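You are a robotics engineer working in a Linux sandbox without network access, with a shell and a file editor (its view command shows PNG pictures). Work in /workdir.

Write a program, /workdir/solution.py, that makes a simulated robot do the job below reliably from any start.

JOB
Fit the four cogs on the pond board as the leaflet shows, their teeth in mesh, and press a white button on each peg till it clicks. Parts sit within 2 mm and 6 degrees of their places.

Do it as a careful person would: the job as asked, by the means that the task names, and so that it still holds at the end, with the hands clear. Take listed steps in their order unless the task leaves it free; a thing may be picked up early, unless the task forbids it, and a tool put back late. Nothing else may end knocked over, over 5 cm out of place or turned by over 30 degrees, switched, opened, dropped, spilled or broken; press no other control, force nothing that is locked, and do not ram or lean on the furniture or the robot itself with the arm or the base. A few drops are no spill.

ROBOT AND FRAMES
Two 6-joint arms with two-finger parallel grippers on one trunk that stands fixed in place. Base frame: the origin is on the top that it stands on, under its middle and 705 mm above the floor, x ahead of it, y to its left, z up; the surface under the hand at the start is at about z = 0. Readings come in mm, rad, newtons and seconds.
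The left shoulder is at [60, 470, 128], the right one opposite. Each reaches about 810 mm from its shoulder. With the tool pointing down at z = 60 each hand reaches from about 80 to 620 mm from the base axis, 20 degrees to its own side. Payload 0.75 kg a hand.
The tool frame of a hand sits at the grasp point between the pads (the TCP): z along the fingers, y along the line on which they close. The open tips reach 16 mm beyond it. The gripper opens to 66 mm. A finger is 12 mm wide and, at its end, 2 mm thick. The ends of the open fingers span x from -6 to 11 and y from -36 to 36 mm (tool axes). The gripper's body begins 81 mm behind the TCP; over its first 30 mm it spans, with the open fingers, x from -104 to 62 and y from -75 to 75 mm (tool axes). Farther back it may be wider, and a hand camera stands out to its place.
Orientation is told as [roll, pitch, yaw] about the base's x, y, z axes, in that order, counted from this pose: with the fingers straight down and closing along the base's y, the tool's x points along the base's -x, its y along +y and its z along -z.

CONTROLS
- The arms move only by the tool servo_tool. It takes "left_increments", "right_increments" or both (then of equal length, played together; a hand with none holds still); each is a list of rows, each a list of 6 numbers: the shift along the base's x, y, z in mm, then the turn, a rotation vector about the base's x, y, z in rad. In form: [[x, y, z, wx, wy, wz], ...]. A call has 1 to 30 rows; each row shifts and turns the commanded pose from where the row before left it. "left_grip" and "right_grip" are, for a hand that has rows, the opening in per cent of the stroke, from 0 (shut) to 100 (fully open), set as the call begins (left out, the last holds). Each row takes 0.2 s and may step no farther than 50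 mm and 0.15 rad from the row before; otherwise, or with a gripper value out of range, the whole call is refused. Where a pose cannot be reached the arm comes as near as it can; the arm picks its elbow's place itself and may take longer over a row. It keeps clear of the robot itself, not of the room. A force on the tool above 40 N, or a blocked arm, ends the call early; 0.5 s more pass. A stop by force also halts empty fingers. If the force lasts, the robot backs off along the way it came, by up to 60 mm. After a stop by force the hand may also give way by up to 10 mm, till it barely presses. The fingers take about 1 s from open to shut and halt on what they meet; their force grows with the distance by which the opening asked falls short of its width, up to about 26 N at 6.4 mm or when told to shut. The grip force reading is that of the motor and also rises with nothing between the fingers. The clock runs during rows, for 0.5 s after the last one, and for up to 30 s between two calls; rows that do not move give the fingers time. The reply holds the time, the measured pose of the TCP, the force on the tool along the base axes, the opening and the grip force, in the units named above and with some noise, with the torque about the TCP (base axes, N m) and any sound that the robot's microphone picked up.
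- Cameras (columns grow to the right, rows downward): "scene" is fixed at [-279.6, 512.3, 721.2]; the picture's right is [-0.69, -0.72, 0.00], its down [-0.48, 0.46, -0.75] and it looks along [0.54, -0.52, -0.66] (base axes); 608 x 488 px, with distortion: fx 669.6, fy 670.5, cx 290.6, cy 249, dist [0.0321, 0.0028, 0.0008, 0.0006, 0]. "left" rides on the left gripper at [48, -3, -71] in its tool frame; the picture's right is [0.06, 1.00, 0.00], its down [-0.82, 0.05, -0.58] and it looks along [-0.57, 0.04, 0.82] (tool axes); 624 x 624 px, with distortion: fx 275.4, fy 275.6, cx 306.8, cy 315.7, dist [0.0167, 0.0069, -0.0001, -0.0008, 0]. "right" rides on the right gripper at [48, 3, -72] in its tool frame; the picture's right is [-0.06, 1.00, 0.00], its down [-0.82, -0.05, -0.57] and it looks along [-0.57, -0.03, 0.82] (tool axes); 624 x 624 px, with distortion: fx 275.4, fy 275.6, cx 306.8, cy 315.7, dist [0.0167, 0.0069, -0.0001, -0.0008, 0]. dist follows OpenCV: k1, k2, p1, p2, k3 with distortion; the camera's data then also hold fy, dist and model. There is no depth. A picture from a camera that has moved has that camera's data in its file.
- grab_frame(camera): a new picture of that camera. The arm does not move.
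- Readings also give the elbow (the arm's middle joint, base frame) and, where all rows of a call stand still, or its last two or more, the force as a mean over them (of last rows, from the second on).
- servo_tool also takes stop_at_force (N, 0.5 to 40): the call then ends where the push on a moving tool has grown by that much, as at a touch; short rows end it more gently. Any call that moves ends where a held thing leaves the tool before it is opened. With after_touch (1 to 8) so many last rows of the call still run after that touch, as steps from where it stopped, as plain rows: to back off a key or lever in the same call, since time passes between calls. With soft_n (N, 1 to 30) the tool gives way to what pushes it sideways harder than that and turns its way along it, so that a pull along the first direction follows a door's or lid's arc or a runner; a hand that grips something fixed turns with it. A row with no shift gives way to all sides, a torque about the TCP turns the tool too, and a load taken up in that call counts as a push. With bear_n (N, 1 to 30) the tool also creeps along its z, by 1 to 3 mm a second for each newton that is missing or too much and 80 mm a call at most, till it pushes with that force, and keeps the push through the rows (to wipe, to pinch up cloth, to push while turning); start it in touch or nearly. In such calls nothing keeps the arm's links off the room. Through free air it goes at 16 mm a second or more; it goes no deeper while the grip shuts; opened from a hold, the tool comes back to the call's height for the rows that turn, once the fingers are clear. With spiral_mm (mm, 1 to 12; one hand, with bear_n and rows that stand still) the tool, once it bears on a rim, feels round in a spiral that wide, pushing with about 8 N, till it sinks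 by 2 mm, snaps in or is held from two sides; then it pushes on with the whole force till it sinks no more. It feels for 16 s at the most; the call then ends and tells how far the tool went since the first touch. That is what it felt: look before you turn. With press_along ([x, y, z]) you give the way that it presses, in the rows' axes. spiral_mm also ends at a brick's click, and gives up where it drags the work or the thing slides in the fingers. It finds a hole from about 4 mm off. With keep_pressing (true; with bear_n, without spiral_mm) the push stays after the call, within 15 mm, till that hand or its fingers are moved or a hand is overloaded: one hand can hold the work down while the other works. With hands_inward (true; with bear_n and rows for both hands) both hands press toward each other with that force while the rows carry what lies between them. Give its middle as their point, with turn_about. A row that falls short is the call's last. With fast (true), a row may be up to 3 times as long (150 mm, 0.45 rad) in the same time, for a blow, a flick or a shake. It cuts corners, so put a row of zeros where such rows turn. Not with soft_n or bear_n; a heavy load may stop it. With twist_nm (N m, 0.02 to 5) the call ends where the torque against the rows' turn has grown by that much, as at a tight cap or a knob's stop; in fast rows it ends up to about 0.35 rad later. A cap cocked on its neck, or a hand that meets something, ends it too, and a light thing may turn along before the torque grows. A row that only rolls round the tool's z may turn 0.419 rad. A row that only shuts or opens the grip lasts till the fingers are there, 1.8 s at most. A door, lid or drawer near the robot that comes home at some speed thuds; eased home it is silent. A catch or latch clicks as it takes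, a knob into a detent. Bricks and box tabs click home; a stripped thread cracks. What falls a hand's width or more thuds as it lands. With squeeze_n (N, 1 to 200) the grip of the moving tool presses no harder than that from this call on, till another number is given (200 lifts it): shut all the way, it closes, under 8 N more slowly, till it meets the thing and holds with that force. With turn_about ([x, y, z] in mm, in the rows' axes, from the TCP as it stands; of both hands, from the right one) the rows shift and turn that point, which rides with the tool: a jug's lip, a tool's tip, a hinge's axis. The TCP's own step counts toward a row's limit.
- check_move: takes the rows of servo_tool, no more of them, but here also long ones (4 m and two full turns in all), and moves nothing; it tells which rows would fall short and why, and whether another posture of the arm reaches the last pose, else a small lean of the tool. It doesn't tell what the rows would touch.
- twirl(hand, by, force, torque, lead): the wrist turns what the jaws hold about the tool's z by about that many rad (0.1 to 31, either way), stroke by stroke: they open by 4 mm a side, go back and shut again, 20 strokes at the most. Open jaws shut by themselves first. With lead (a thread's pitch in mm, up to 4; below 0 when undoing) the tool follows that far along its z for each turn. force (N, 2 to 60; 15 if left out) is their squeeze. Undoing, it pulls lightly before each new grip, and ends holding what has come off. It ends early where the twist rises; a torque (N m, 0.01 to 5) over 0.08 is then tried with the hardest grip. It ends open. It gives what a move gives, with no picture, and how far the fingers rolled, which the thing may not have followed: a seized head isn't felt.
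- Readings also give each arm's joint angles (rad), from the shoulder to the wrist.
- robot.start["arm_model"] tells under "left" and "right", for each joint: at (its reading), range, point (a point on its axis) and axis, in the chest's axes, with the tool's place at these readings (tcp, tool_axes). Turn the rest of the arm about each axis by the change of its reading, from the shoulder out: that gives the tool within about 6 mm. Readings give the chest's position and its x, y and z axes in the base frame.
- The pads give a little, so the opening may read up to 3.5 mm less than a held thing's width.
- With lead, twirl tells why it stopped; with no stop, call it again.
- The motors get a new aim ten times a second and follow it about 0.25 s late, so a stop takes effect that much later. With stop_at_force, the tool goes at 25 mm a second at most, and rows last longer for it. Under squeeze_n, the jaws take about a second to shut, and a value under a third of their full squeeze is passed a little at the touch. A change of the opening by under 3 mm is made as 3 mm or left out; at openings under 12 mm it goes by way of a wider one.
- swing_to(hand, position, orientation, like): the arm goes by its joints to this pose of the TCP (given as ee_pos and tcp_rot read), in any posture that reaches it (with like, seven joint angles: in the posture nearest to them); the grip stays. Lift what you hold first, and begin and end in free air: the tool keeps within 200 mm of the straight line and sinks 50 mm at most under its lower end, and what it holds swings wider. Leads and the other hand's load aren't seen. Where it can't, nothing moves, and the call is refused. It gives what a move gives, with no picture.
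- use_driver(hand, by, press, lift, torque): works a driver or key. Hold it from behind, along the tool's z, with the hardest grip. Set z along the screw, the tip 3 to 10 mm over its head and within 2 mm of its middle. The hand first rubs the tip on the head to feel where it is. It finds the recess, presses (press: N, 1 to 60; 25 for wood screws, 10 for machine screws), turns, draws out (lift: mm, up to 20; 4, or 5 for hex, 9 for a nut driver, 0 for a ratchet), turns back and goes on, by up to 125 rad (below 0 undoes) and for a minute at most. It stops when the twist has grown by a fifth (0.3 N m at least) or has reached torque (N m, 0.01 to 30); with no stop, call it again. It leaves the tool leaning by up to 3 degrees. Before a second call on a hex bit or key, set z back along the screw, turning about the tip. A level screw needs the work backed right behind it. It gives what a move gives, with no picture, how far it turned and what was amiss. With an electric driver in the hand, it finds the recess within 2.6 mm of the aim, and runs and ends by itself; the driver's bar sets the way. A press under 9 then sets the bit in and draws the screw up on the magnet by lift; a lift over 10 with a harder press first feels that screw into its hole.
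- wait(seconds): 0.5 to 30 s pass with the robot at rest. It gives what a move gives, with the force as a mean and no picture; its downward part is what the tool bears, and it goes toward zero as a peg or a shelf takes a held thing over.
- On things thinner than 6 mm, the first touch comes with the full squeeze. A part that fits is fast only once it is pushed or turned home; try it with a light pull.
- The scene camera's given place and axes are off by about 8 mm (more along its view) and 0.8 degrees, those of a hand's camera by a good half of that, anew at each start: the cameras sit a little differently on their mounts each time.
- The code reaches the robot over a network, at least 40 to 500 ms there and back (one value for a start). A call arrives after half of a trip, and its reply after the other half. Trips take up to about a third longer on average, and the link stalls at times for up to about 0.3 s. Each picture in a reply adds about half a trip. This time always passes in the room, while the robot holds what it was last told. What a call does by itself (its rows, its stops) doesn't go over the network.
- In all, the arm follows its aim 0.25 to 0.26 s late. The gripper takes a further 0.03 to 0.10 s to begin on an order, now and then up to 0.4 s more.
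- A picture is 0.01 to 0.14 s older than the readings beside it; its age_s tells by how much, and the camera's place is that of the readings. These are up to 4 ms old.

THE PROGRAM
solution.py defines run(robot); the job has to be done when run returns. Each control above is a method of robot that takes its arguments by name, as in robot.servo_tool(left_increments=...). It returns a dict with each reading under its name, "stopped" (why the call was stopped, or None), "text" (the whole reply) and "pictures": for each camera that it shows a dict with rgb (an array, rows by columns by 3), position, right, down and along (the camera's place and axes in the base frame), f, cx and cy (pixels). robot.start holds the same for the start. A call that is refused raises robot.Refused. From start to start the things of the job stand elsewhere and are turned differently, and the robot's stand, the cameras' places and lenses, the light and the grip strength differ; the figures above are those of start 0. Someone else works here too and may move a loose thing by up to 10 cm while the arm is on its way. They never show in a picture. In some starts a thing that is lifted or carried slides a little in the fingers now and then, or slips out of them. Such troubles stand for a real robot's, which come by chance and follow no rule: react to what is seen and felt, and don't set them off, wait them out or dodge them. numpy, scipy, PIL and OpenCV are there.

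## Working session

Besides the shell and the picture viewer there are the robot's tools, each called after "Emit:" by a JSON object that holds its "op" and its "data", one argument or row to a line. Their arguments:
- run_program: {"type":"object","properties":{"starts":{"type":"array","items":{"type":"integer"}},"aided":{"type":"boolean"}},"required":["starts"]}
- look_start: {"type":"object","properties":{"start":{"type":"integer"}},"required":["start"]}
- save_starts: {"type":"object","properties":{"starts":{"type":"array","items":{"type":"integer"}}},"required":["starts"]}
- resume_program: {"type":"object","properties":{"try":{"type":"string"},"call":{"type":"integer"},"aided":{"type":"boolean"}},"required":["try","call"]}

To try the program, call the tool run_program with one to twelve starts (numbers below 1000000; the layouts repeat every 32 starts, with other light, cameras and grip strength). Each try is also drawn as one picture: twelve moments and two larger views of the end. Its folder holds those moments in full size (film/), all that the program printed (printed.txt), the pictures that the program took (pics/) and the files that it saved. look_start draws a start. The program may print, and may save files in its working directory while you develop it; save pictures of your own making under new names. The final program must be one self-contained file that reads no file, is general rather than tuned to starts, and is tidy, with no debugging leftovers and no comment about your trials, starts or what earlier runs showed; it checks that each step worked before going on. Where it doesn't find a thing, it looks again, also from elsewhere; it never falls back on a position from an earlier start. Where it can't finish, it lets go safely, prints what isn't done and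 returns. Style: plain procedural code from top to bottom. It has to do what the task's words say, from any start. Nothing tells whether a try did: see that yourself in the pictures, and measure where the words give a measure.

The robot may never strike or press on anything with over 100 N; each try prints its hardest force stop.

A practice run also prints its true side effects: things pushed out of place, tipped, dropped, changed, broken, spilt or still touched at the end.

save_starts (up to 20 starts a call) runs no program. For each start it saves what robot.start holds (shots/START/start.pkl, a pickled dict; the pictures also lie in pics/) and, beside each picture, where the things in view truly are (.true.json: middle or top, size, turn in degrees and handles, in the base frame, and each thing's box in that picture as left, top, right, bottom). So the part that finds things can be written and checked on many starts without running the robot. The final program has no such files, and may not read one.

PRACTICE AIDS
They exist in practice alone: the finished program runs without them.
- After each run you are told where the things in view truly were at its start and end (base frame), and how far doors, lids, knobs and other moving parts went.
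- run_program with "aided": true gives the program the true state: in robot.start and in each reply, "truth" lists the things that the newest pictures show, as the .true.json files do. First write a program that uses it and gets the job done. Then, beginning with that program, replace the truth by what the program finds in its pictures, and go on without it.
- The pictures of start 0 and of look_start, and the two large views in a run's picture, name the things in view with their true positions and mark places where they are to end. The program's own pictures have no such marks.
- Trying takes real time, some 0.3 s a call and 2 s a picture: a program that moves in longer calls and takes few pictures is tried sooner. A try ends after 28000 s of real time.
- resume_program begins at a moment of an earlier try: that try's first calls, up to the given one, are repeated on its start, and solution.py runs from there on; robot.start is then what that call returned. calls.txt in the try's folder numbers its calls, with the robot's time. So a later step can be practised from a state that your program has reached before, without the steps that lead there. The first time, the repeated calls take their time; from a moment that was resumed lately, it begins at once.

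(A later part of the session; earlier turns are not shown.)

```bash
cd /workdir && cat src/c_parts.py && cat src/z_dev.py
```

```text
# ---------------------------------------------------------------- the cogs and the buttons

def ring(radius, height, count=40):
    angle = np.arange(count) * 2 * np.pi / count
    return np.c_[radius * np.cos(angle), radius * np.sin(angle), np.full(count, height)]


def part_shape(kind):
    """The corners of the convex bodies that make up a part. Its frame lies in the middle of its foot."""
    if kind == "white":
        return [np.vstack([ring(9.1, 0), ring(9.1, 12.3), ring(5.8, 15.5), ring(2.5, 18)])]
    pitch = 2.0 * TEETH[kind]
    tooth = np.array([[pitch + out, side * half * share, z]
                      for out, half in ((-5.3, 2.85), (-0.25, 2.76), (3.5, 0.78))
                      for side in (-1, 1) for z, share in ((0, 0.32), (1.83, 1), (7.2, 1), (9, 0.32))])
    disc = np.vstack([ring(pitch - 4.35, 0, 72), ring(pitch - 4.35, 9, 72)])
    hub = np.vstack([ring(10.8, 8), ring(10.8, 23), ring(9.8, 24)])
    return [disc, hub] + [tooth @ spin(2 * np.pi * k / TEETH[kind]).T for k in range(TEETH[kind])]


SHAPES = {kind: part_shape(kind) for kind in [*TEETH, "white"]}


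def has_colour(kind, colour):
    red, blue = tint(colour)
    if kind == "red":
        return (red > 0.6) & (red - blue > 0.6) & (blue > -0.75)
    if kind == "yellow":
        return (blue < -0.75) & (red > -0.1) & (red < 0.5)
    if kind == "blue":
        return (blue - red > 0.6) & (blue > 0.15)
    if kind == "green":
        return (red < -0.4) & (blue < -0.25)
    return (blue - red > -0.55) & (blue - red < 0.3) & (np.abs(red + blue) < 0.4) & (colour[..., 1] > 15)


def colour_mask(view, kind):
    """The pixels of a part's colour. White is what is clearly less warm than the wood around it."""
    colours = cv2.GaussianBlur(view.rgb, (0, 0), 1.2)
    mask = has_colour(kind, colours)
    if kind == "white":
        red, blue = tint(colours)
        cool = np.clip(128 + 100 * (blue - red), 0, 255).astype(np.uint8)
        around = np.minimum(cv2.medianBlur(cool, 151), 100)
        mask &= (cool > around + 14) & (red > -0.09)
    return cv2.morphologyEx(mask.astype(np.uint8) & view.clear, cv2.MORPH_OPEN, np.ones((3, 3)))


def silhouette(view, m, kind):
    """The part's mask in the picture, and the corners of each of its bodies' outlines."""
    mask, outlines = np.zeros_like(view.clear), []
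    for body in SHAPES[kind]:
        pixels = project(view, m, body)
        hull = cv2.convexHull(pixels.astype(np.float32), returnPoints=False).ravel()
        cv2.fillConvexPoly(mask, np.round(16 * pixels[hull]).astype(np.int32), 1, shift=4)
        outlines.append(np.c_[body, pixels][np.r_[hull, hull[0]]])
    return mask, outlines


def part_outline(view, m, kind):
    """Points on the part's outline where the fingers do not hide it, with their pixels and outward normals."""
    mask, outlines = silhouette(view, m, kind)
    rows = []
    for corners in outlines:
        sides = np.diff(corners, axis=0)
        ends = np.r_[0, np.cumsum(np.linalg.norm(sides[:, 3:], axis=1) + 1e-9)]
        way = np.arange(0, ends[-1], 1.5 if kind == "white" else 2.5)
        k = np.searchsorted(ends, way, side="right") - 1
        sides = sides[k] / np.diff(ends)[k, None]
        rows.append(np.c_[corners[k] + (way - ends[k])[:, None] * sides, sides[:, 4], -sides[:, 3]])
    rows = np.vstack(rows)
    for gap in (1.6, 4):
        rows = rows[in_picture(view, rows[:, 3:5] + gap * rows[:, 5:]) & in_picture(view, rows[:, 3:5])]
        column, row = np.round(rows[:, 3:5] + gap * rows[:, 5:]).astype(int).T
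        rows = rows[mask[row, column] == 0]
    return rows[:, :3], rows[:, 3:5], rows[:, 5:]


def part_edges(kind):
    def edges(view, m, reach):
        points, pixels, across = part_outline(view, m, kind)
        if len(points) == 0:
            return points, pixels, across
        colours = scan(view, pixels, across, reach)
        own, step = has_colour(kind, gaussian_filter1d(colours, 1.5, axis=1)), rise(colours)
        border = np.roll(own, 5, 1) & (kind == "white" or ~np.roll(own, -5, 1))
        response = np.linalg.norm(step - 0.7 * step.mean(2, keepdims=True), axis=2)
        offset, height, _, _ = strongest(response * border, colours, reach)
        good = height > 0.6
        return points[good], (pixels + offset[:, None] * across)[good], across[good]
    return edges


def fit_part(view, kind, m, reaches, spread):
    """Fits a part near m. Gives its pose and the share of its outline that the picture bears out."""
    m, agreeing = fit(view, m, part_edges(kind), reaches, spread=spread, least=10)
    return m, agreeing / max(len(part_outline(view, m, kind)[0]), 30)


def ground_point(view, pixel, height):
    """The point at this height that the pixel shows, or None."""
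    picture = view.picture
    ray = view.camera[:3, :3] @ [*((pixel - [picture["cx"], picture["cy"]]) / picture["f"]), 1]
    return view.camera[:3, 3] + ray * (height - view.camera[2, 3]) / ray[2] if ray[2] < -0.2 else None


def centre_on(view, kind, m, blob):
    """Slides a part along the top till its outline covers the blob."""
    for _ in range(3):
        mask = silhouette(view, m, kind)[0] & view.clear
        if not mask.any():
            break
        slope = project(view, pose(place=m[:3, 3]), np.eye(3)[:2]) - project(view, m, np.zeros(3))
        shift = np.argwhere(blob).mean(0) - np.argwhere(mask).mean(0)
        m = moved(m, np.r_[np.linalg.solve(slope.T, shift[::-1]), np.zeros(4)])
    mask = silhouette(view, m, kind)[0] & view.clear
    return m, (mask & blob).sum() / (mask | blob).sum()


def turn_to_crank(view, m):
    """Turns the red cog's frame by whole teeth, so that its x axis points at the crank."""
    turns = [m @ pose(spin(2 * np.pi * k / TEETH["red"])) for k in range(TEETH["red"])]
    crank = np.vstack([ring(2.5, z, 8) + [CRANK, 0, 0] for z in (12, 16, 20, 24)])
    pixels = np.array([project(view, turned, crank) for turned in turns])
    pale = ~has_colour("red", sample(view.rgb, pixels)) & in_picture(view, pixels.reshape(-1, 2)).reshape(-1, 32)
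    return turns[pale.sum(1).argmax()]


def find_parts(view, kind):
    """All parts of this kind that stand upright in the picture, as (share borne out, pose)."""
    count, labels, stats, centres = cv2.connectedComponentsWithStats(colour_mask(view, kind))
    results = []
    for k in np.flatnonzero(stats[1:, cv2.CC_STAT_AREA] > 60) + 1:
        place = ground_point(view, centres[k], 14.0)
        if place is None or not (60 < place[0] < 500 and abs(place[1]) < 640):
            continue
        m, overlap = centre_on(view, kind, pose(place=[*place[:2], 6]), (labels == k).astype(np.uint8))
        if overlap < 0.4:
            continue
        if kind == "white":
            m, share = fit_part(view, kind, m, (5, 4, 3, 2, 2), (20, 20, 0.7, 0.001, 0.001, 0.001))
        else:
            turns = [m @ pose(spin(2 * np.pi * step / 4 / TEETH[kind])) for step in range(4)]
            fits = [fit_part(view, kind, turned, (6, 4, 3), (20, 20, 20, 0.03, 0.03, 1)) for turned in turns]
            m = max(fits, key=lambda result: result[1])[0]
            m, share = fit_part(view, kind, m, (4, 3, 2, 2), (20, 20, 20, 0.03, 0.03, 1))
        score = share * overlap if kind == "white" else share
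        results.append((score, turn_to_crank(view, m) if kind == "red" else m))
    return sorted(results, key=lambda result: -result[0])


import pickle as _pk
_REC=[None]
np.set_printoptions(linewidth=220,suppress=True,precision=2)
def note(*a):
    r=_REC[0]
    print(f"[{len(r.log)-1 if r else ''}]",*[round(float(x),2) if isinstance(x,(float,np.floating)) else x for x in a])
class _Rec:
    def __init__(s,robot):
        s._r=robot; s.start=robot.start; s.Refused=robot.Refused; s.log=[('start',{},robot.start)]; s.keep=[]
    def __getattr__(s,name):
        f=getattr(s._r,name)
        def g(**kw):
            r=f(**kw); s.log.append((name,kw,r))
            if r.get('stopped'): note('STOPPED',r['stopped'])
            for l in r['text'].split('\n'):
                if not l.startswith(('t:','left','right','chest','taken','stops so far')): note('TEXT',l)
            return r
        return g
def keep(*a):
    if _REC[0]: _REC[0].keep.append((len(_REC[0].log)-1,)+a)
def seen(arm,view): keep('view',arm.name,{k:v for k,v in vars(arm).items() if k not in('robot','reply')})
_run=run
def run(robot):
    _REC[0]=r=_Rec(robot)
    try: _run(r)
    finally: _pk.dump((r.log,r.keep),open('log.pkl','wb'))
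```

```bash
cd /workdir && cat src/d_main.py
```

```text
# ---------------------------------------------------------------- getting about

TRAVEL = 108.0


class Trouble(Exception):
    """A step did not work; the part is then sought anew."""


def bearing(arm, place):
    x, y = place[:2] - arm.points[1, :2]
    return np.arctan2(y, x)


def distance(arm, place):
    return length(place[:2] - arm.points[1, :2])


def at_height(m, height):
    return raised(m, height - m[2, 3])


def reachable(arm, m):
    return (length(m[:3, 3] - WRIST * m[:3, 2] - arm.points[1]) < REACH and distance(arm, m[:3, 3]) > 140
            and abs(wrap(heading(m) - bearing(arm, m[:3, 3]))) < 2.6)


def within_reach(arm, m):
    """The pose, drawn toward the shoulder as far as needed."""
    inward = spin(bearing(arm, m[:3, 3])) @ [-5, 0, 0]
    while length(m[:3, 3] - WRIST * m[:3, 2] - arm.points[1]) > REACH:
        m = pose(m[:3, :3], m[:3, 3] + inward)
    return m


def travel(arm, goal, pace=30.0, grip=None):
    """Goes up, across at a safe height and down again. The wrist turns the way that keeps off its stops."""
    start, path = tool(arm), []
    if length(between(start, goal)[:2]) > 12 or length(between(start, goal)[3:]) > 0.3:
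        path = [within_reach(arm, at_height(m, max(m[2, 3], TRAVEL))) for m in (start, goal)]
        turns = [wrap(heading(m) - bearing(arm, m[:3, 3])) for m in path]
        if abs(turns[1] - turns[0]) > 1.8:
            middle = (path[0][:3, 3] + path[1][:3, 3]) / 2
            path.insert(1, within_reach(arm, hand_pose(middle, bearing(arm, middle) + np.mean(turns))))
    for m in path + [goal]:
        way = between(tool(arm), m)
        if (m is goal or length(way[:3]) > 8 or length(way[3:]) > 0.1) and move(arm, m, pace, grip)["stopped"]:
            raise Trouble("the move was stopped")


def park(arm):
    travel(arm, hand_pose([260, 0.8 * arm.points[1, 1], 190]))


def take_turn(arms, arm):
    """Clears the other arm out of the way."""
    for other in arms:
        if other is not arm and abs(tool(other)[1, 3]) < 330:
            park(other)


# ---------------------------------------------------------------- surveying

def survey(arm, board):
    """Looks at the board from several sides, and calibrates the arm by it."""
    views, boards = [], []
    stands = [(500, 170, 0, 0), (530, 130, -0.8, 0.1), (520, 120, 0.8, -0.1), (470, 115, 0, -0.2),
              (540, 115, 0.3, 0.15), (450, 200, -0.4, 0), (480, 150, 0.5, -0.3), (420, 230, 0, -0.1)]
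    for radius, height, yaw, pitch in stands:
        toward = bearing(arm, board[:3, 3])
        place = arm.points[1] + spin(toward) @ [min(radius, distance(arm, board[:3, 3])), 0, 0]
        travel(arm, within_reach(arm, hand_pose([*place[:2], height], yaw + toward / 2, pitch)), grip=STROKE)
        view = look(arm)
        m, agreeing = find_board(view)
        note('survey', agreeing, m[:3, 3], np.degrees(heading(m)))  #DEV
        if agreeing > 350 and m[2, 2] > 0.98:
            board = m
            views.append(view)
            boards.append(m)
            points = apply(np.eye(4), BOARD_PRINT[0] * 0.9)
            pixels = project(view, m, points + [0, 5, 0])
            colours = sample(view.rgb, pixels[in_picture(view, pixels)][None])[0]
            arm.gains = arm.gains * balance(colours[is_pond(colours)], POND_TINT)
        if len(views) >= 5:
            if calibrate(arm, views, boards):
                return [hand_view(arm, view.picture) for view in views]
            del views[0], boards[0]
    raise Trouble("the board was not seen well enough")


def on_peg(arm, peg, height, angle=0.0):
    """The pose of a part on a peg, with its foot this high above the board."""
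    return arm.board @ pose(spin(angle), [*PEGS[peg], height])


def loose_parts(arm, view, kind, done, least):
    results = find_parts(view, kind)
    note('parts', kind, [(round(s, 2), m[:3, 3].round(1).tolist()) for s, m in results if s > 0.2])  #DEV
    pegs = [project(view, on_peg(arm, peg, 0), np.array([[0, 0, z] for z in range(0, 45, 4)])) for peg in PEGS]
    if kind == "white":
        results = [(score, m) for score, m in results
                   if np.linalg.norm(np.vstack(pegs) - project(view, m, [0, 0, 9]), axis=1).min()
                   > 2500 / length(m[:3, 3] - view.camera[:3, 3])]
    return [(score, m) for score, m in results if score > least]


def note_sightings(job, arm, view):
    for kind in SHAPES:
        if kind not in job.done:
            for score, m in loose_parts(arm, view, kind, job.done, 0.35 if kind == "white" else 0.45):
                known = [s for s in job.sightings if s.kind == kind and length(s.place - m[:3, 3]) < 30]
                if all(s.score < score for s in known):
                    job.sightings = [s for s in job.sightings if not any(s is k for k in known)]
                    job.sightings.append(SimpleNamespace(kind=kind, score=score, place=m[:3, 3]))


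def search(job, kind):
    """Looks over the top from one stand after another, till a part of this kind shows."""
    for x, y, yaw in ((330, 300, 0), (330, 140, -0.5), (230, 140, -1.4), (330, 440, 0), (250, 300, 1.0)):
        for arm in job.arms:
            side = np.sign(arm.points[1, 1])
            take_turn(job.arms, arm)
            travel(arm, within_reach(arm, hand_pose([x, side * y, 190], side * yaw)), grip=STROKE)
            note_sightings(job, arm, look(arm))
            if any(s.kind == kind for s in job.sightings):
                return


# ---------------------------------------------------------------- picking up

def meshing_angle(job, arm, kind, view=None):
    """How a cog has to be turned on the board for its teeth to fall between those of the cog before it."""
    if kind in ("red", "white"):
        return 0.0
    before = list(PEGS)[list(PEGS).index(kind) - 1]
    if view is not None:
        m, share = seat_of(job, arm, view, before, before)
        if share > 0.3:
            job.angles[before] = heading(m)
    x, y = PEGS[kind] - PEGS[before]
    toward = np.arctan2(y, x)
    return toward + np.pi + (TEETH[before] * (toward - job.angles[before]) - np.pi) / TEETH[kind]


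def grasp_at(part, kind, yaw, pitch):
    """The tool's pose for taking a part by its hub or side, with the fingers' ends just clear of what is below."""
    height = (8.0 if kind == "white" else 16.5) + 4 * abs(np.sin(pitch))
    return part @ hand_pose([0, 0, height], yaw - heading(part), pitch) @ pose(place=[-3, 0, -11])


def plan_grasp(arm, kind, part, target):
    """The yaw and pitch of a grasp that the arm can both take and bring to the peg, leaning no more than needed."""
    toward = bearing(arm, target[:3, 3])
    period = 2 * np.pi if kind == "red" else 2 * np.pi / TEETH.get(kind, 360)
    options = []
    for pitch in np.radians([0, -6, -12, -18, -24, -30, -36]):
        for yaw in np.radians(np.arange(-150, 151, 10)):
            for aim in (toward / 2, toward):
                last = aim + wrap(yaw + heading(target) - heading(part) - aim, period)
                ends = grasp_at(part, kind, yaw, pitch), grasp_at(target, kind, last, pitch)
                if kind == "red" and abs(np.sin(yaw - heading(part))) > 0.8:
                    continue
                if all(reachable(arm, at_height(m, TRAVEL)) for m in ends):
                    options.append((-12 * pitch + (last - toward / 2) ** 2 + 0.5 * yaw ** 2, yaw, pitch, last))
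    if not options:
        raise Trouble("the part is out of reach")
    return min(options)[1:]


def choose(job, place, pegs):
    """The arm and the peg that suit a part at this place."""
    def cost(choice):
        arm, peg = choice
        to_peg = distance(arm, on_peg(arm, peg, 0)[:3, 3])
        return max(distance(arm, place), to_peg) + 0.1 * to_peg
    return min(((arm, peg) for arm in job.arms for peg in pegs), key=cost)


def nearest_part(job, arm, kind, place):
    view = look(arm)
    results = loose_parts(arm, view, kind, job.done, 0.45)
    if not results:
        raise Trouble("the part is not where it was seen")
    return min((m for _, m in results), key=lambda m: length(m[:2, 3] - place[:2]))


def pick(job, arm, kind, peg, place):
    """Takes the part that was seen at this place. Gives its pose in the tool's frame and the yaw for the peg."""
    opening = 34 if kind == "white" else 38
    travel(arm, within_reach(arm, hand_pose([place[0] + 10, place[1], TRAVEL], bearing(arm, place) / 2)), grip=STROKE)
    part = nearest_part(job, arm, kind, place)
    for _ in range(4):
        yaw, pitch, last = plan_grasp(arm, kind, part, on_peg(arm, peg, 0, meshing_angle(job, arm, kind)))
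        note('plan', np.degrees([yaw, pitch, last]))  #DEV
        travel(arm, raised(grasp_at(part, kind, yaw, pitch), 30), grip=STROKE)
        before, part = part, nearest_part(job, arm, kind, part[:3, 3])
        if length(between(before, part)[:2]) < 8:
            break
    else:
        raise Trouble("the part does not stay put")
    part = pose(spin(heading(part)), part[:3, 3])
    grasp = grasp_at(part, kind, yaw, pitch)
    settle(arm, raised(grasp, 22), 1.5, 3, grip=opening)
    if settle(arm, grasp, 1.3, 1.0, pace=8)["stopped"]:
        raise Trouble("the fingers met something")
    held = inverse(tool(arm)) @ part
    note('at grasp', between(grasp, tool(arm))[:3], held[:3, 3])  #DEV
    set_grip(arm, 0, 4)
    note('width', arm.width)  #DEV
    if abs(arm.width - (17 if kind == "white" else 20.6)) > 2.5:
        raise Trouble("the fingers did not close on the part")
    held[1, 3], arm.taken_at = 0, tool(arm)
    if move(arm, raised(tool(arm), 25), 8)["stopped"]:
        raise Trouble("the lift was stopped")
    return see_held(look(arm), kind, held), last


def see_held(view, kind, held):
    """Where the part sits in the fingers."""
    if kind == "white":
        m, share = fit_part(view, kind, view.tool @ held, (6, 4, 2, 2), (2, 2, 0.5, 0.005, 0.005, 0.005))
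    else:
        m, share = fit_part(view, kind, view.tool @ held, (8, 6, 4, 2, 2), (5, 5, 5, 0.1, 0.1, 0.3))
    m = inverse(view.tool) @ m
    note('held', share, m[:3, 3], between(held, m) * [1, 1, 1, 57, 57, 57])  #DEV
    if share < 0.35:
        raise Trouble("the part is not seen in the fingers")
    return m


# ---------------------------------------------------------------- putting on

def seat_of(job, arm, view, kind, peg):
    """The pose, in the board's frame, of a part that should sit on this peg, and the share of it borne out."""
    if kind == "white":
        guesses = [on_peg(arm, peg, height) for height in (PEG_SHOULDER + 2, PEG_TOP - 3, PEG_TOP)]
        spread = (0.5, 0.5, 3, 0.02, 0.02, 0.02)
    else:
        guesses = [on_peg(arm, peg, WASHER, job.angles[kind] + k * np.pi / 2 / TEETH[kind]) for k in (0, -1, 1, 2)]
        spread = (1, 1, 2, 0.02, 0.02, 1)
    m, share = max((fit_part(view, kind, m, (4, 3, 2, 2), spread) for m in guesses), key=lambda result: result[1])
    m = inverse(arm.board) @ m
    note('seat', kind, share, m[:3, 3] - [*PEGS[peg], 0], np.degrees(m[:2, 2]), np.degrees(heading(m)))  #DEV
    return m, share


def is_on_peg(job, arm, view, kind, peg):
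    m, share = seat_of(job, arm, view, kind, peg)
    deep = m[2, 3] < (PEG_TOP - 2.5 if kind == "white" else WASHER + 4.5)
    if share < 0.4 or length(m[:2, 3] - PEGS[peg]) > 2.5 or not deep:
        return False
    job.angles[kind] = heading(m)
    return True


def look_at_board(arm):
    view = look(arm)
    if not track_board(arm, view):
        raise Trouble("the board is not in sight")
    return view


def line_up(job, arm, kind, peg, held, yaw, heights):
    """Brings the held part above its peg, and looks at both from each height.

    Gives the part's pose if its foot stood on the board, and its pose in the tool's frame."""
    period = 2 * np.pi if kind == "red" else 2 * np.pi / TEETH.get(kind, 3600)
    view = None
    for height in [*heights, None]:
        angle = meshing_angle(job, arm, kind, view)
        angle += period * np.round(wrap(yaw - heading(on_peg(arm, peg, 0, angle) @ inverse(held))) / period)
        job.angles[kind], seat = angle, on_peg(arm, peg, 0, angle)
        if height is None:
            return seat, held
        travel(arm, raised(seat, height) @ inverse(held), pace=20)
        view = look_at_board(arm)
        held = see_held(view, kind, held)


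def lower(arm, seat, held, height, jiggle=(0, 0, 0)):
    """Lowers the held part's foot to this height above the board. Gives the height that it got to."""
    goal = raised(seat, height) @ pose(spin(jiggle[2]), [*jiggle[:2], 0]) @ inverse(held)
    if move(arm, goal, 4, touching=True)["stopped"]:
        raise Trouble("the part was stopped on its way down")
    miss = between(goal, tool(arm))  #DEV
    note('lag', height, miss[:3], np.degrees(miss[3:]), arm.reply[arm.name + '_ft_force'])  #DEV
    return (tool(arm) @ held)[2, 3] - BOARD_TOP


def put_cog(arm, seat, held):
    """Lowers a cog past the peg's tip, its shoulder and the other cog's teeth, and jiggles it where it catches."""
    settle(arm, raised(seat, PEG_TOP + 3) @ inverse(held), 0.9, 2)
    jiggles = [(0, 0, 0), (0, 0, 0), (1.5, 0, 0.07), (-1.5, 0, -0.07), (0, 1.5, 0.14), (0, -1.5, -0.14)]
    for height, past in ((PEG_TOP - 8, PEG_TOP - 3.5), (PEG_SHOULDER - 11, PEG_SHOULDER - 4), (WASHER - 2, WASHER + 4)):
        if not any(lower(arm, seat, held, height, jiggle) < past for jiggle in jiggles):
            return False
    return True


def put_button(job, arm, peg, seat, held):
    """Slips a button over the peg's tip, with a push too light to shift it in the fingers."""
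    settle(arm, raised(seat, PEG_TOP + 2.5) @ inverse(held), 0.7, 1.5, 6)
    for height in (PEG_TOP - 5, PEG_TOP - 7.5):
        lower(arm, seat, held, height)
        if arm.clicked or is_on_peg(job, arm, look_at_board(arm), "white", peg):
            return True
    return False


def release(arm):
    """Takes the push off, opens the fingers and lifts them clear."""
    move(arm, raised(tool(arm), 0.4))
    set_grip(arm, 34)
    arm.taken_at = None
    move(arm, raised(tool(arm), 35), 12)
    set_grip(arm, STROKE)


def press_button(arm, peg, slant):
    """Presses on the button's top with the shut fingers' ends, harder and harder, till it clicks."""
    tips = [min(5 + 14 * length(slant[:2, 2]), 9.5), 0, FINGER_END]
    goal = pose(slant, on_peg(arm, peg, PEG_SHOULDER + 20)[:3, 3] - slant @ tips)
    travel(arm, raised(goal, 12), grip=0)
    set_grip(arm, 0)
    settle(arm, raised(goal, 6), 1.0, 2.0)
    move(arm, goal, 3)
    note('press', between(goal, tool(arm))[:3], arm.reply[arm.name + '_ft_force'])  #DEV
    look(arm)  #DEV
    depth = 0
    while not arm.clicked and depth < 45 and arm.reply[arm.name + "_ft_force"][2] < 33:
        if send(arm, [[0, 0, -1.5, 0, 0, 0]] * 2)["stopped"]:
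            depth = 0
            break
        depth += 3
        note('press', depth, between(goal, tool(arm))[:3], arm.reply[arm.name + '_ft_force'])  #DEV
    look(arm)  #DEV
    send(arm, [[0, 0, depth / 3, 0, 0, 0]] * 3)
    move(arm, raised(goal, 25), 12)
    set_grip(arm, STROKE)


def fit_one(job, kind, pegs):
    """Takes a part of this kind and puts it on one of these pegs. Gives the peg."""
    if not any(s.kind == kind for s in job.sightings):
        search(job, kind)
    sightings = [s for s in job.sightings if s.kind == kind]
    if not sightings:
        raise Trouble("the part was not found")
    sighting = max(sightings, key=lambda s: s.score)
    job.sightings = [s for s in job.sightings if s is not sighting]
    arm, peg = choose(job, sighting.place, pegs)
    note('=====', kind, arm.name, peg, sighting.score, sighting.place)  #DEV
    take_turn(job.arms, arm)
    job.arm, arm.clicked = arm, False
    held, yaw = pick(job, arm, kind, peg, sighting.place)
    for heights in [(PEG_TOP + 22, PEG_TOP + 5)] + [(PEG_TOP + 6,)] * 4:
        seat, held = line_up(job, arm, kind, peg, held, yaw, heights)
        if put_button(job, arm, peg, seat, held) if kind == "white" else put_cog(arm, seat, held):
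            break
    else:
        raise Trouble("the part does not go onto its peg")
    release(arm)
    if not is_on_peg(job, arm, look_at_board(arm), kind, peg):
        raise Trouble("the part does not sit on its peg")
    if kind == "white":
        for _ in range(3):
            if not arm.clicked:
                press_button(arm, peg, tool(arm)[:3, :3])
                is_on_peg(job, arm, look_at_board(arm), kind, peg)
    return peg


def let_go(job):
    """Puts back what the hand still holds, lifts the open hand clear, and notes where to look for the part."""
    arm = job.arm
    if arm.taken_at is not None and arm.width > 10:
        travel(arm, raised(arm.taken_at, 25))
        move(arm, raised(arm.taken_at, 1), 8)
    if arm.width < STROKE - 5:
        release(arm)
    travel(arm, within_reach(arm, hand_pose([*tool(arm)[:2, 3], 150], heading(tool(arm)))))
    note_sightings(job, arm, look(arm))


def persist(job, kind, pegs):
    for _ in range(6):
        try:
            return fit_one(job, kind, pegs)
        except Trouble as trouble:
            print(f"The {kind} part: {trouble}.")
            let_go(job)
    raise Trouble(f"the {kind} part could not be fitted")


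def run(robot):
    job = SimpleNamespace(arms=[make_arm(robot, "left"), make_arm(robot, "right")], sightings=[], done=[], angles={})
    picture = robot.start["pictures"]["scene"]
    board, _ = find_board(make_view(picture, camera_pose(picture), first_gains(picture)))
    for arm in job.arms[::-1]:
        take_turn(job.arms, arm)
        job.arm = arm
        for view in survey(arm, board):
            note_sightings(job, arm, view)
        travel(arm, hand_pose([320, 0.5 * arm.points[1, 1], 170]))
        note_sightings(job, arm, look(arm))
    note([(s.kind, round(s.score, 2), s.place.round().tolist()) for s in job.sightings])  #DEV
    for kind in PEGS:
        persist(job, kind, [kind])
        job.done.append(kind)
    pegs = list(PEGS)
    while pegs:
        pegs.remove(persist(job, "white", pegs))
    park(job.arm)
```

```bash
cd /workdir && cat src/x_exp4.py && cat dev/k18.py dev/k19.py dev/k15.py dev/k14.py && cat build.sh && ls runs/010_start1 && cat runs/010_start1/printed.txt | sed 's/  */ /g' | tail -150
```

```text
STIFFNESS = np.array([43, 265, 227, 10, 37, 10]) * 1000.0
def push_rows(arm, newtons):
    jac = kinematics(arm, arm.q)[1]
    more = -newtons * jac[2] / STIFFNESS
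    step = between(tool_at(arm, arm.q + arm.lead), tool_at(arm, arm.q + arm.lead + more))
    arm.lead = arm.lead + more
    return [step / 2] * 2

def truth_button(arm, place):
    r = arm.robot.log[-1][2]
    b = min([t for t in r['truth'] if 'button' in t['name']], key=lambda t: np.linalg.norm(np.array(t['centre']) - place))
    return b

def run(robot):
    job = SimpleNamespace(arms=[make_arm(robot, "left"), make_arm(robot, "right")], sightings=[], done=[], angles={})
    picture = robot.start["pictures"]["scene"]
    board, _ = find_board(make_view(picture, camera_pose(picture), first_gains(picture)))
    arm = job.arm = job.arms[0]
    take_turn(job.arms, arm)
    for view in survey(arm, board):
        note_sightings(job, arm, view)
    travel(arm, hand_pose([320, 0.5 * arm.points[1, 1], 170]))
    note_sightings(job, arm, look(arm))
    pegs = sorted(PEGS, key=lambda p: distance(arm, on_peg(arm, p, 0)[:3, 3]))
    k0 = int(board[0, 3] * 100) % 4
    trials = [(r, k) for r in (0, 1, 1.6, 2.2, 2.8, 3.4) for k in np.roll(range(4), k0)[:4 if r else 1]]
    for s in [s for s in job.sightings if s.kind == 'white' and s.place[1] > 150 and s.score > .6]:
        peg = pegs[0]
        held, yaw = pick(job, arm, 'white', peg, s.place)
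        while trials:
            r, k = trials.pop(0)
            seat, held = line_up(job, arm, 'white', peg, held, yaw, (PEG_TOP + 8,))
            goal = raised(seat, PEG_TOP + 1) @ inverse(held)
            off = spin(heading(goal) + k * np.pi / 2) @ [r, 0, 0]
            settle(arm, moved(raised(goal, 2), np.r_[off, 0, 0, 0]), 0.6, 1.2, 5)
            settle(arm, moved(goal, np.r_[off, 0, 0, 0]), 0.8, 1.0, 2)
            view = look_at_board(arm)
            held = see_held(view, 'white', held)
            rel = spin(-heading(goal)) @ ((tool(arm) @ held)[:3, 3] - on_peg(arm, peg, PEG_TOP)[:3, 3])
            t0 = truth_button(arm, on_peg(arm, peg, 40)[:3, 3])
            set_grip(arm, 26)
            view = look(arm)
            t = truth_button(arm, on_peg(arm, peg, 40)[:3, 3])
            ok = t['centre'][2] in (53, 54) and t['tilt'] < 10
            note('DROP', r, k, 'rel', rel, 'held', held[:3, 3], 'before', t0['centre'], t0['tilt'], 'after', t['centre'], t['tilt'], 'OK' if ok else 'FAIL')
            if not ok:
                release(arm); look(arm)
                if t['centre'][2] > 45: pegs.pop(0)
                break
            part = on_peg(arm, peg, 26.5)
            settle(arm, grasp_at(part, 'white', yaw, 0), 1.3, 1.0, pace=8)
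            held = inverse(tool(arm)) @ part
            set_grip(arm, 0, 4)
            held[1, 3] = 0
            move(arm, raised(tool(arm), 16), 4)
            held = see_held(look(arm), 'white', held)
import sys,pickle,re; sys.path[:0]=['.','dev']
from solution import *
import solution as S
S.note=lambda *a:None
def views(run):
    log,kp=pickle.load(open(run+'/log.pkl','rb'))
    out={}
    for k in kp:
        if k[1]=='view':
            arm=SimpleNamespace(**k[3]); out[k[0]]=(arm,log[k[0]][2])
    return out
def edges_g(kind,g,w):
    def edges(view, m, reach):
        points, pixels, across = part_outline(view, m, kind)
        colours = scan(view, pixels, across, reach)
        own, step = has_colour(kind, gaussian_filter1d(colours, 1.5, axis=1)), rise(100/g*(colours/100)**g)
        border = np.roll(own, 5, 1)
        response = np.linalg.norm(step - w * step.mean(2, keepdims=True), axis=2)
        offset, height, _, _ = strongest(response * border, colours, reach)
        good = height > 0.4
        return points[good], (pixels + offset[:, None] * across)[good], across[good]
    return edges
if __name__=='__main__':
  for run in sys.argv[1:]:
    V=views(run); txt=open(run+'/printed.txt').read()
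    for blk in txt.split('===== white')[1:]:
        H=re.findall(r'\[(\d+)\] held [\d.]+ \[([^\]]*)\]',blk)[:3]
        if len(H)<3: continue
        s=blk.split('\n')[0][:13]
        for g,w in ((1,.7),(2.2,.7),(1,0),(2.2,0)):
            zs=[]
            for i,p in H:
                arm,r=V[int(i)]; v=hand_view(arm,r['pictures'][arm.name])
                m,n=fit(v,v.tool@pose(DOWN@turn([0,0,0]),np.array(p.split(),float)) if abs(v.tool[2,2])>.999 else pose(np.eye(3),apply(v.tool,np.array(p.split(),float))),edges_g('white',g,w),(4,3,2,2,2),spread=(9,9,9,.003,.003,.003),least=10)
                zs.append((inverse(v.tool)@m)[2,3])
            s+=f'  | {zs[0]:.1f} {zs[1]-zs[0]:+.1f} {zs[2]-zs[0]:+.1f}'
        print(run[-7:],s)
import sys,pickle,re; sys.path[:0]=['.','dev']
from k18 import *
from k6 import show
from mont import mont
run=sys.argv[1]; V=views(run); txt=open(run+'/printed.txt').read(); ims=[]
for i in map(int,sys.argv[2:]):
    arm,r=V[i]; v=hand_view(arm,r['pictures'][arm.name])
    p=re.findall(r'\[%d\] held [\d.]+ \[([^\]]*)\]'%i,txt)
    m=pose(np.eye(3),apply(v.tool,np.array(p[0].split(),float))) if p else min([m for s,m in find_parts(v,'white')],key=lambda m:length(m[:3,3]-v.tool[:3,3]))
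    E=edges_g('white',2.2,.7)
    m,n=fit(v,m,E,(4,3,2,2,2),spread=(9,9,9,.003,.003,.003),least=10)
    m2,n2=fit(v,m,E,(4,3,2,2,2),spread=(9,9,9,.3,.3,.003),least=10)
    b=min([t for t in r['truth'] if 'button' in t['name']],key=lambda t:length(np.array(t['centre'])-m[:3,3]))
    print(i,n,(inverse(v.tool)@m)[:3,3],m[:3,3],'free',n2,(inverse(v.tool)@m2)[:3,3],np.degrees(m2[:2,2]),b['centre'],b['tilt'])
    P,uv,_=part_outline(v,m,'white'); ims.append(show(v,uv,E(v,m,2)[1],size=390))
cv2.imwrite('view/a.png',mont(ims,4))
import sys,pickle
import numpy as np
for s in sys.argv[1:]:
    log,kp=pickle.load(open(s+'/log.pkl','rb'))
    print('##',s)
    snap=False
    for i,(n,k,r) in enumerate(log):
        if r.get('heard'): snap=i
        if n=='grab_frame':
            h=k['camera']
            prev=[x for x in log[:i] if x[0]=='servo_tool' and h+'_gripper_width' in x[2]]
            if prev and prev[-1][2][h+'_gripper_width']<3:
                p=np.array(prev[-1][2][h+'_ee_pos'])
                b=min([t for t in r['truth'] if 'button' in t['name']],key=lambda t:np.linalg.norm(np.array(t['centre'])-p))
                bd=[t for t in r['truth'] if t['name']=='cog board']
                print(i,h,p,prev[-1][2][h+'_ft_force'],b['centre'],'tilt',b['tilt'],b['foot_top_z'],'SNAP' if snap and i-snap<3 else '', bd and (bd[0]['centre'],bd[0]['yaw'],bd[0]['tilt']))
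import sys,pickle; sys.path[:0]=['.','dev']
import numpy as np
np.set_printoptions(precision=1,suppress=True,linewidth=200)
log,kp=pickle.load(open(sys.argv[1]+'/log.pkl','rb'))
lo,hi=int(sys.argv[2]),int(sys.argv[3])
cmd={h:np.array(log[0][2][h+'_ee_pos'],float) for h in('left','right')}
for i,(n,k,r) in enumerate(log):
    if n!='servo_tool': continue
    for h in cmd:
        if h+'_increments' in k:
            rows=np.array(k[h+'_increments']); cmd[h]=cmd[h]+rows[:,:3].sum(0)
            if r['stopped']: cmd[h]=np.array(r[h+'_ee_pos'],float)
            if lo<=i<=hi: print(i,h,len(rows),'step',rows[:,:3].sum(0),'meas',np.array(r[h+'_ee_pos']),'cmd-meas',cmd[h]-r[h+'_ee_pos'],'F',r[h+'_ft_force'],'w',r[h+'_gripper_width'],r.get('heard') or '')
#!/bin/bash
# usage: build.sh part... ; joins the parts into solution.py
cd /workdir; cat "$@" > solution.py; python3 -m py_compile solution.py
calls.txt
film
film.png
log.pkl
pics
printed.txt
solution.py
[457] lag 26.5 [ 1.89 -0.82 6.54] [-0.5 -0.39 -0.19] [1.6, -0.6, 13.6]
[458] board 385 [ 0. 0.31 -0.21 0.01 -0. -0.02]
[458] seat white 0.85 [ 0.12 -0.12 36.65] [-0.56 0.34] -0.03
[460] board 388 [-0.91 0.11 -0.09 -0. 0.01 0.11]
[460] held 0.73 [ 4.95 0.27 17.17] [ 1.37 0.06 -2.33 -0.02 0.14 0. ]
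[463] lag 29.0 [ 2.16 -0.62 4.61] [-0.08 -0.33 0.3 ] [2.2, 0.3, 13.1]
[464] board 370 [ 0.51 0.42 0.16 0. -0. 0.02]
[464] seat white 0.81 [ 0.34 0.1 36.79] [0.29 0.43] 0.1
[465] lag 26.5 [ 2.58 -0.62 5.54] [-0.26 -0.44 -0.21] [1.5, 0.0, 16.7]
[466] board 377 [-0.02 -0.28 -0.05 -0.01 0.02 0.02]
[466] seat white 0.76 [ 0.6 0.92 34.94] [0.03 0.74] 0.17
[468] board 385 [-0.85 0.35 -0.04 0. -0.01 0.19]
[468] held 0.67 [ 5.76 -0.06 15.12] [ 0.81 -0.33 -2.05 0.03 0.12 -0.01]
[474] lag 29.0 [-0.22 0.65 3.8 ] [0.46 0.09 0.15] [3.3, -1.0, 17.8]
[475] board 369 [ 0.09 0.45 0.08 0.04 -0. 0.11]
[475] seat white 0.89 [-0.52 -0.51 34.85] [-0.12 0.44] -0.11
[476] lag 26.5 [-0.33 0.55 6.1 ] [0.46 0.09 0.03] [3.7, -0.8, 19.0]
[477] board 366 [-0.04 -0.02 -0. 0. 0. -0. ]
[477] seat white 0.92 [-0.5 -0.54 34.79] [-0.07 0.41] -0.17
[479] board 259 [-2.73 2.79 3. 0.21 0.17 0.5 ]
[479] held 0.85 [ 5.84 0.34 13.17] [ 0.08 0.41 -1.95 0.03 0.1 -0. ]
[483] lag 29.0 [-0.09 0.83 2.31] [-0.57 -0.46 -0.07] [2.2, -2.8, 4.7]
[484] board 370 [ 0.25 -0.33 -2.92 -0.11 -0.07 -0.1 ]
[484] seat white 0.84 [-0.9 -0.67 34.77] [-0.5 0.66] -0.05
[485] lag 26.5 [-0.38 0.83 4.6 ] [-0.56 -0.34 -0.13] [-4.0, 6.5, 5.4]
[486] board 367 [-0.18 0.04 -0.1 -0.06 -0.05 0. ]
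[486] seat white 0.9 [-0.76 -0.7 34.45] [-0.21 0.52] -0.1
[488] board 366 [-0.03 0.24 0.15 -0.01 -0.02 0.03]
[488] held 0.9 [ 6.04 0.27 12.79] [ 0.19 -0.07 -0.39 0.02 0.03 0. ]
[495] lag 29.0 [-0.23 0.77 5.19] [-0.1 0.01 -0.19] [-1.8, 3.2, 16.9]
[496] board 371 [-0.09 0.49 -0.12 -0.01 -0. 0.04]
[496] seat white 0.86 [-0.46 -0.37 34.86] [-0.33 0.54] 0.03
[497] lag 26.5 [0.56 0.26 6.05] [-0.42 -0.46 -0.3 ] [-0.7, 2.4, 16.7]
[498] board 362 [-0.03 -0.24 -0.12 0. 0.01 -0. ]
[498] seat white 0.84 [-0.46 -0.38 34.74] [-0.15 0.54] -0.22
The white part: the part does not go onto its peg.
[508] parts white [(np.float64(0.93), [235.0, 354.6, 5.8]), (np.float64(0.92), [217.4, 237.1, 5.9]), (np.float64(0.9), [220.5, 295.2, 5.7])]
[508] ===== white left red 0.96 [216.9 238.01 5.88]
[511] parts white [(np.float64(0.93), [220.2, 296.5, 6.3]), (np.float64(0.92), [234.8, 355.7, 6.6]), (np.float64(0.89), [217.2, 238.4, 6.5])]
[511] plan [ 0. 0. -29.74]
[514] parts white [(np.float64(0.93), [217.8, 238.6, 7.6]), (np.float64(0.88), [220.8, 296.6, 7.3]), (np.float64(0.71), [234.9, 355.1, 8.2])]
[516] at grasp [0.34 0.4 0.37] [ 3.27 -0.43 19.38]
[517] width 17.0
[519] held 1.0 [ 2.57 0.27 19.07] [-0.69 0.27 -0.31 0.04 -0.01 -0. ]
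[523] board 409 [-1.14 2.77 -0.06 -0.08 -0.01 -0.26]
[523] held 0.97 [ 2.73 0.06 18.64] [ 0.16 -0.21 -0.42 -0.09 0.02 -0.01]
[525] board 389 [ 0.14 -0.15 0.28 0.02 -0.01 0.02]
[525] held 0.81 [ 3.01 0.13 18.25] [ 0.27 0.06 -0.39 -0.09 -0. -0. ]
[527] lag 29.0 [0.19 0.83 0.33] [ 0.46 -0.14 -0.09] [0.9, -1.5, 3.7]
[528] board 366 [ 0.12 -0.18 -0.15 0.05 0.01 0.01]
[528] seat white 1.0 [-0.65 0.1 29.47] [ 0.37 -0.01] -0.08
[533] board 448 [-0.48 0.04 -0.32 0.01 -0. -0.07]
[533] seat white 1.0 [-0.47 -0.4 28.92] [0.51 0.47] 0.07
[538] press [0.09 1.61 0.43] [1.5, -2.4, 4.7]
[540] press 3 [0.49 1.21 0.26] [-1.1, -0.8, 12.3]
[541] press 6 [ 0.99 0.31 -0. ] [1.5, -3.9, 15.7]
[542] press 9 [ 1.19 0.21 -0.08] [-0.3, -0.9, 22.5]
[543] press 12 [ 1.3 0.21 -0.06] [-0.3, 1.8, 25.5]
[544] press 15 [ 1.41 0.32 -0.12] [-2.0, 4.4, 34.0]
[549] board 467 [-0.09 0.05 0.07 -0.02 -0.02 0.02]
[549] seat white 1.0 [-0.58 -0.17 28.81] [0.06 0.37] 0.0
[553] press [-0.13 0.6 0.22] [0.4, 0.1, 6.5]
[555] press 3 [ 0.37 -0.1 0.25] [-0.7, 2.9, 11.8]
[556] press 6 [ 0.45 -0.41 0.26] [-0.2, 0.6, 16.1]
[557] press 9 [ 0.75 -0.71 0. ] [-0.1, -0.4, 23.9]
[558] press 12 [ 0.75 -0.71 0.01] [-0.8, 2.2, 27.9]
[559] press 15 [ 0.85 -0.71 0.04] [-1.7, 3.7, 32.7]
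[560] press 18 [ 0.95 -0.71 0.04] [-3.2, 8.6, 38.1]
[565] board 461 [ 0.15 -0.15 0.23 0. -0. -0.01]
[565] seat white 1.0 [-0.61 -0.13 28.89] [0.37 0.4 ] -0.05
[570] press [-0.91 -0.41 0.99] [-0.3, -1.1, 3.3]
[572] press 3 [-0.4 -1.61 -0.07] [0.4, -2.9, 10.7]
[573] press 6 [-0.29 -2.51 -0.32] [1.9, -5.2, 14.7]
[574] press 9 [-0.18 -2.51 -0.31] [0.1, -3.4, 20.7]
[575] press 12 [-0.18 -2.41 -0.28] [-1.2, -1.1, 24.8]
[576] press 15 [-0.18 -2.41 -0.36] [-1.7, 1.4, 29.5]
[577] press 18 [-0.07 -2.31 -0.31] [-1.9, 0.7, 33.8]
[582] board 467 [-0.04 -0.07 -0.27 -0.01 0.02 -0. ]
[582] seat white 1.0 [-0.57 0. 29.04] [0.04 0.24] 0.0
[582] ===== white left yellow 0.95 [233.61 354.26 6.61]
[585] parts white [(np.float64(0.88), [236.0, 354.0, 6.8]), (np.float64(0.7), [221.3, 294.5, 6.9])]
[585] plan [ 0. 0. -29.05]
[587] parts white [(np.float64(0.91), [236.1, 354.3, 7.7]), (np.float64(0.82), [221.6, 295.1, 7.9]), (np.float64(0.25), [273.5, 532.3, 6.0])]
[589] at grasp [0.02 0.75 0.12] [ 2.98 -0.76 19.13]
[590] width 17.0
[592] held 0.97 [ 2.25 0.27 19.07] [-0.74 0.27 -0.06 0.08 -0.01 -0. ]
[596] board 372 [-0.29 0.13 0.1 -0.02 0.06 -0.04]
[596] held 0.84 [ 2.35 0.26 19.01] [ 0.1 -0.01 -0.06 0.01 -0.01 -0. ]
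[598] board 342 [ 0.19 0.26 0.43 -0.01 0.05 0.01]
[598] held 0.86 [ 2.54 0.37 18.78] [ 0.19 0.12 -0.23 0.04 -0.02 -0.01]
[605] lag 29.0 [-0.1 1. 2.79] [-0.18 -0.12 -0.09] [2.8, -3.3, 3.7]
[606] board 312 [ 0.27 -0.01 0.09 -0.02 0.05 0. ]
[606] seat white 1.0 [-0.28 -0.18 31.08] [-0.67 0.32] 0.04
[611] board 430 [-0.59 -0.14 -0.28 0.01 0.02 -0.02]
[611] seat white 0.96 [-0.39 -0.51 28.9 ] [0.27 0.3 ] 0.04
[616] press [-0.91 0.08 0.7 ] [1.1, -2.7, 3.8]
[618] press 3 [-0.41 -0.73 -0.16] [3.2, -6.4, 11.6]
[619] TEXT heard: snap
[619] press 6 [-0.61 -0.33 -0.86] [3.3, -5.2, 17.5]
[624] board 438 [-0.02 0.07 -0.25 0.01 -0.01 0.02]
[624] seat white 0.96 [-0.22 -0.24 27.74] [0.17 0.37] -0.03
[624] ===== white left blue 0.9 [220.47 295.22 5.74]
[627] parts white [(np.float64(0.86), [220.9, 295.8, 6.4])]
[627] plan [ 0. 0. -32.08]
[630] parts white [(np.float64(0.89), [221.3, 296.0, 7.5])]
[633] at grasp [0.07 0.66 0.3 ] [ 3.13 -0.75 19.29]
[634] width 17.0
[636] held 1.0 [ 2.84 0.26 18.89] [-0.29 0.26 -0.4 0.04 0.02 0. ]
[640] board 406 [ 0.08 0.91 -0.22 0.04 -0.01 -0.02]
[640] held 0.98 [ 3.22 0.21 18.01] [ 0.38 -0.05 -0.88 0.03 0.06 -0.01]
[642] board 330 [ 0.34 -0.01 0.37 0.05 0. 0.02]
[642] held 1.0 [ 3.36 0.25 17.76] [ 0.14 0.04 -0.25 0.01 0.03 -0. ]
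[647] lag 29.0 [-0.3 0.81 1.92] [-0.29 -0.22 0.36] [2.1, -4.2, 3.9]
[648] board 297 [0.15 0.19 0.13 0.03 0.03 0.04]
[648] seat white 0.95 [-0.47 -0.5 30.56] [0.26 0.06] -0.04
[653] board 502 [-0.47 -0.34 -0.55 -0.04 -0.04 -0.06]
[653] seat white 1.0 [-0.03 -0.31 29.24] [0.19 0.18] -0.03
[657] press [ 0.05 -0.02 0.5 ] [1.0, -3.1, 4.6]
[659] press 3 [ 0.26 -0.42 0.22] [-0.7, -0.5, 13.2]
[660] press 6 [ 0.37 -0.42 0.24] [-1.4, 0.4, 15.4]
[661] press 9 [ 0.57 -1.12 -0.12] [1.3, -4.9, 19.0]
[662] press 12 [ 0.57 -1.02 -0.11] [1.1, -1.6, 22.6]
[663] press 15 [ 0.57 -1.02 -0.07] [0.0, -0.5, 25.0]
[664] press 18 [ 0.57 -0.92 -0.06] [-1.5, 1.8, 29.8]
[665] press 21 [ 0.67 -0.92 -0.04] [-2.5, 2.2, 31.7]
[666] press 24 [ 0.68 -0.92 -0.11] [-1.6, 3.8, 34.8]
[671] board 495 [-0.14 -0.34 0.01 -0.03 -0.01 0.01]
[671] seat white 1.0 [-0.38 -0. 28.91] [-0.24 0.15] 0.02
[675] press [-1.12 1.38 0.26] [4.2, -7.9, 13.0]
[677] press 3 [-1.11 1.08 0.09] [2.9, -6.5, 15.1]
[678] press 6 [-1.02 0.37 -0.05] [3.8, -4.3, 17.7]
[679] press 9 [-1.02 0.37 -0.04] [0.0, 0.5, 20.7]
[680] press 12 [-1.02 0.37 -0.13] [-1.6, 2.1, 24.4]
[681] press 15 [-0.92 0.47 -0.07] [0.1, 0.6, 25.6]
[682] press 18 [-0.92 0.57 -0.06] [0.1, 1.7, 29.3]
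[683] press 21 [-0.91 0.58 -0.04] [-1.0, 4.2, 32.0]
[684] press 24 [-0.82 0.57 -0.03] [-1.9, 4.7, 35.0]
[689] board 505 [-0.12 0.32 -0.08 0.01 -0.02 -0.04]
[689] seat white 1.0 [-0.38 -0.42 28.91] [0.02 0.31] -0.04
[693] press [ 0.75 -0.42 1.17] [1.7, -1.8, 4.0]
[695] press 3 [ 1.25 -1.02 0.3 ] [2.6, -5.9, 15.6]
[696] press 6 [ 1.26 -1.32 0.14] [3.6, -7.1, 16.2]
[697] press 9 [ 1.26 -1.92 0.16] [1.7, -3.8, 18.3]
[698] press 12 [ 1.25 -1.82 0.19] [2.7, -4.2, 22.3]
[699] press 15 [ 1.26 -1.82 0.21] [2.1, -1.6, 23.2]
[700] press 18 [ 1.26 -1.62 0.25] [2.0, -2.2, 25.7]
[701] press 21 [ 1.26 -1.62 0.27] [0.9, 0.2, 30.0]
[702] press 24 [ 1.36 -1.62 0.28] [-1.2, 3.5, 33.3]
[707] board 492 [ 0.35 -0.19 -0. -0. -0. 0.06]
[707] seat white 1.0 [-0.39 -0.39 28.94] [0.06 0.04] 0.12
```

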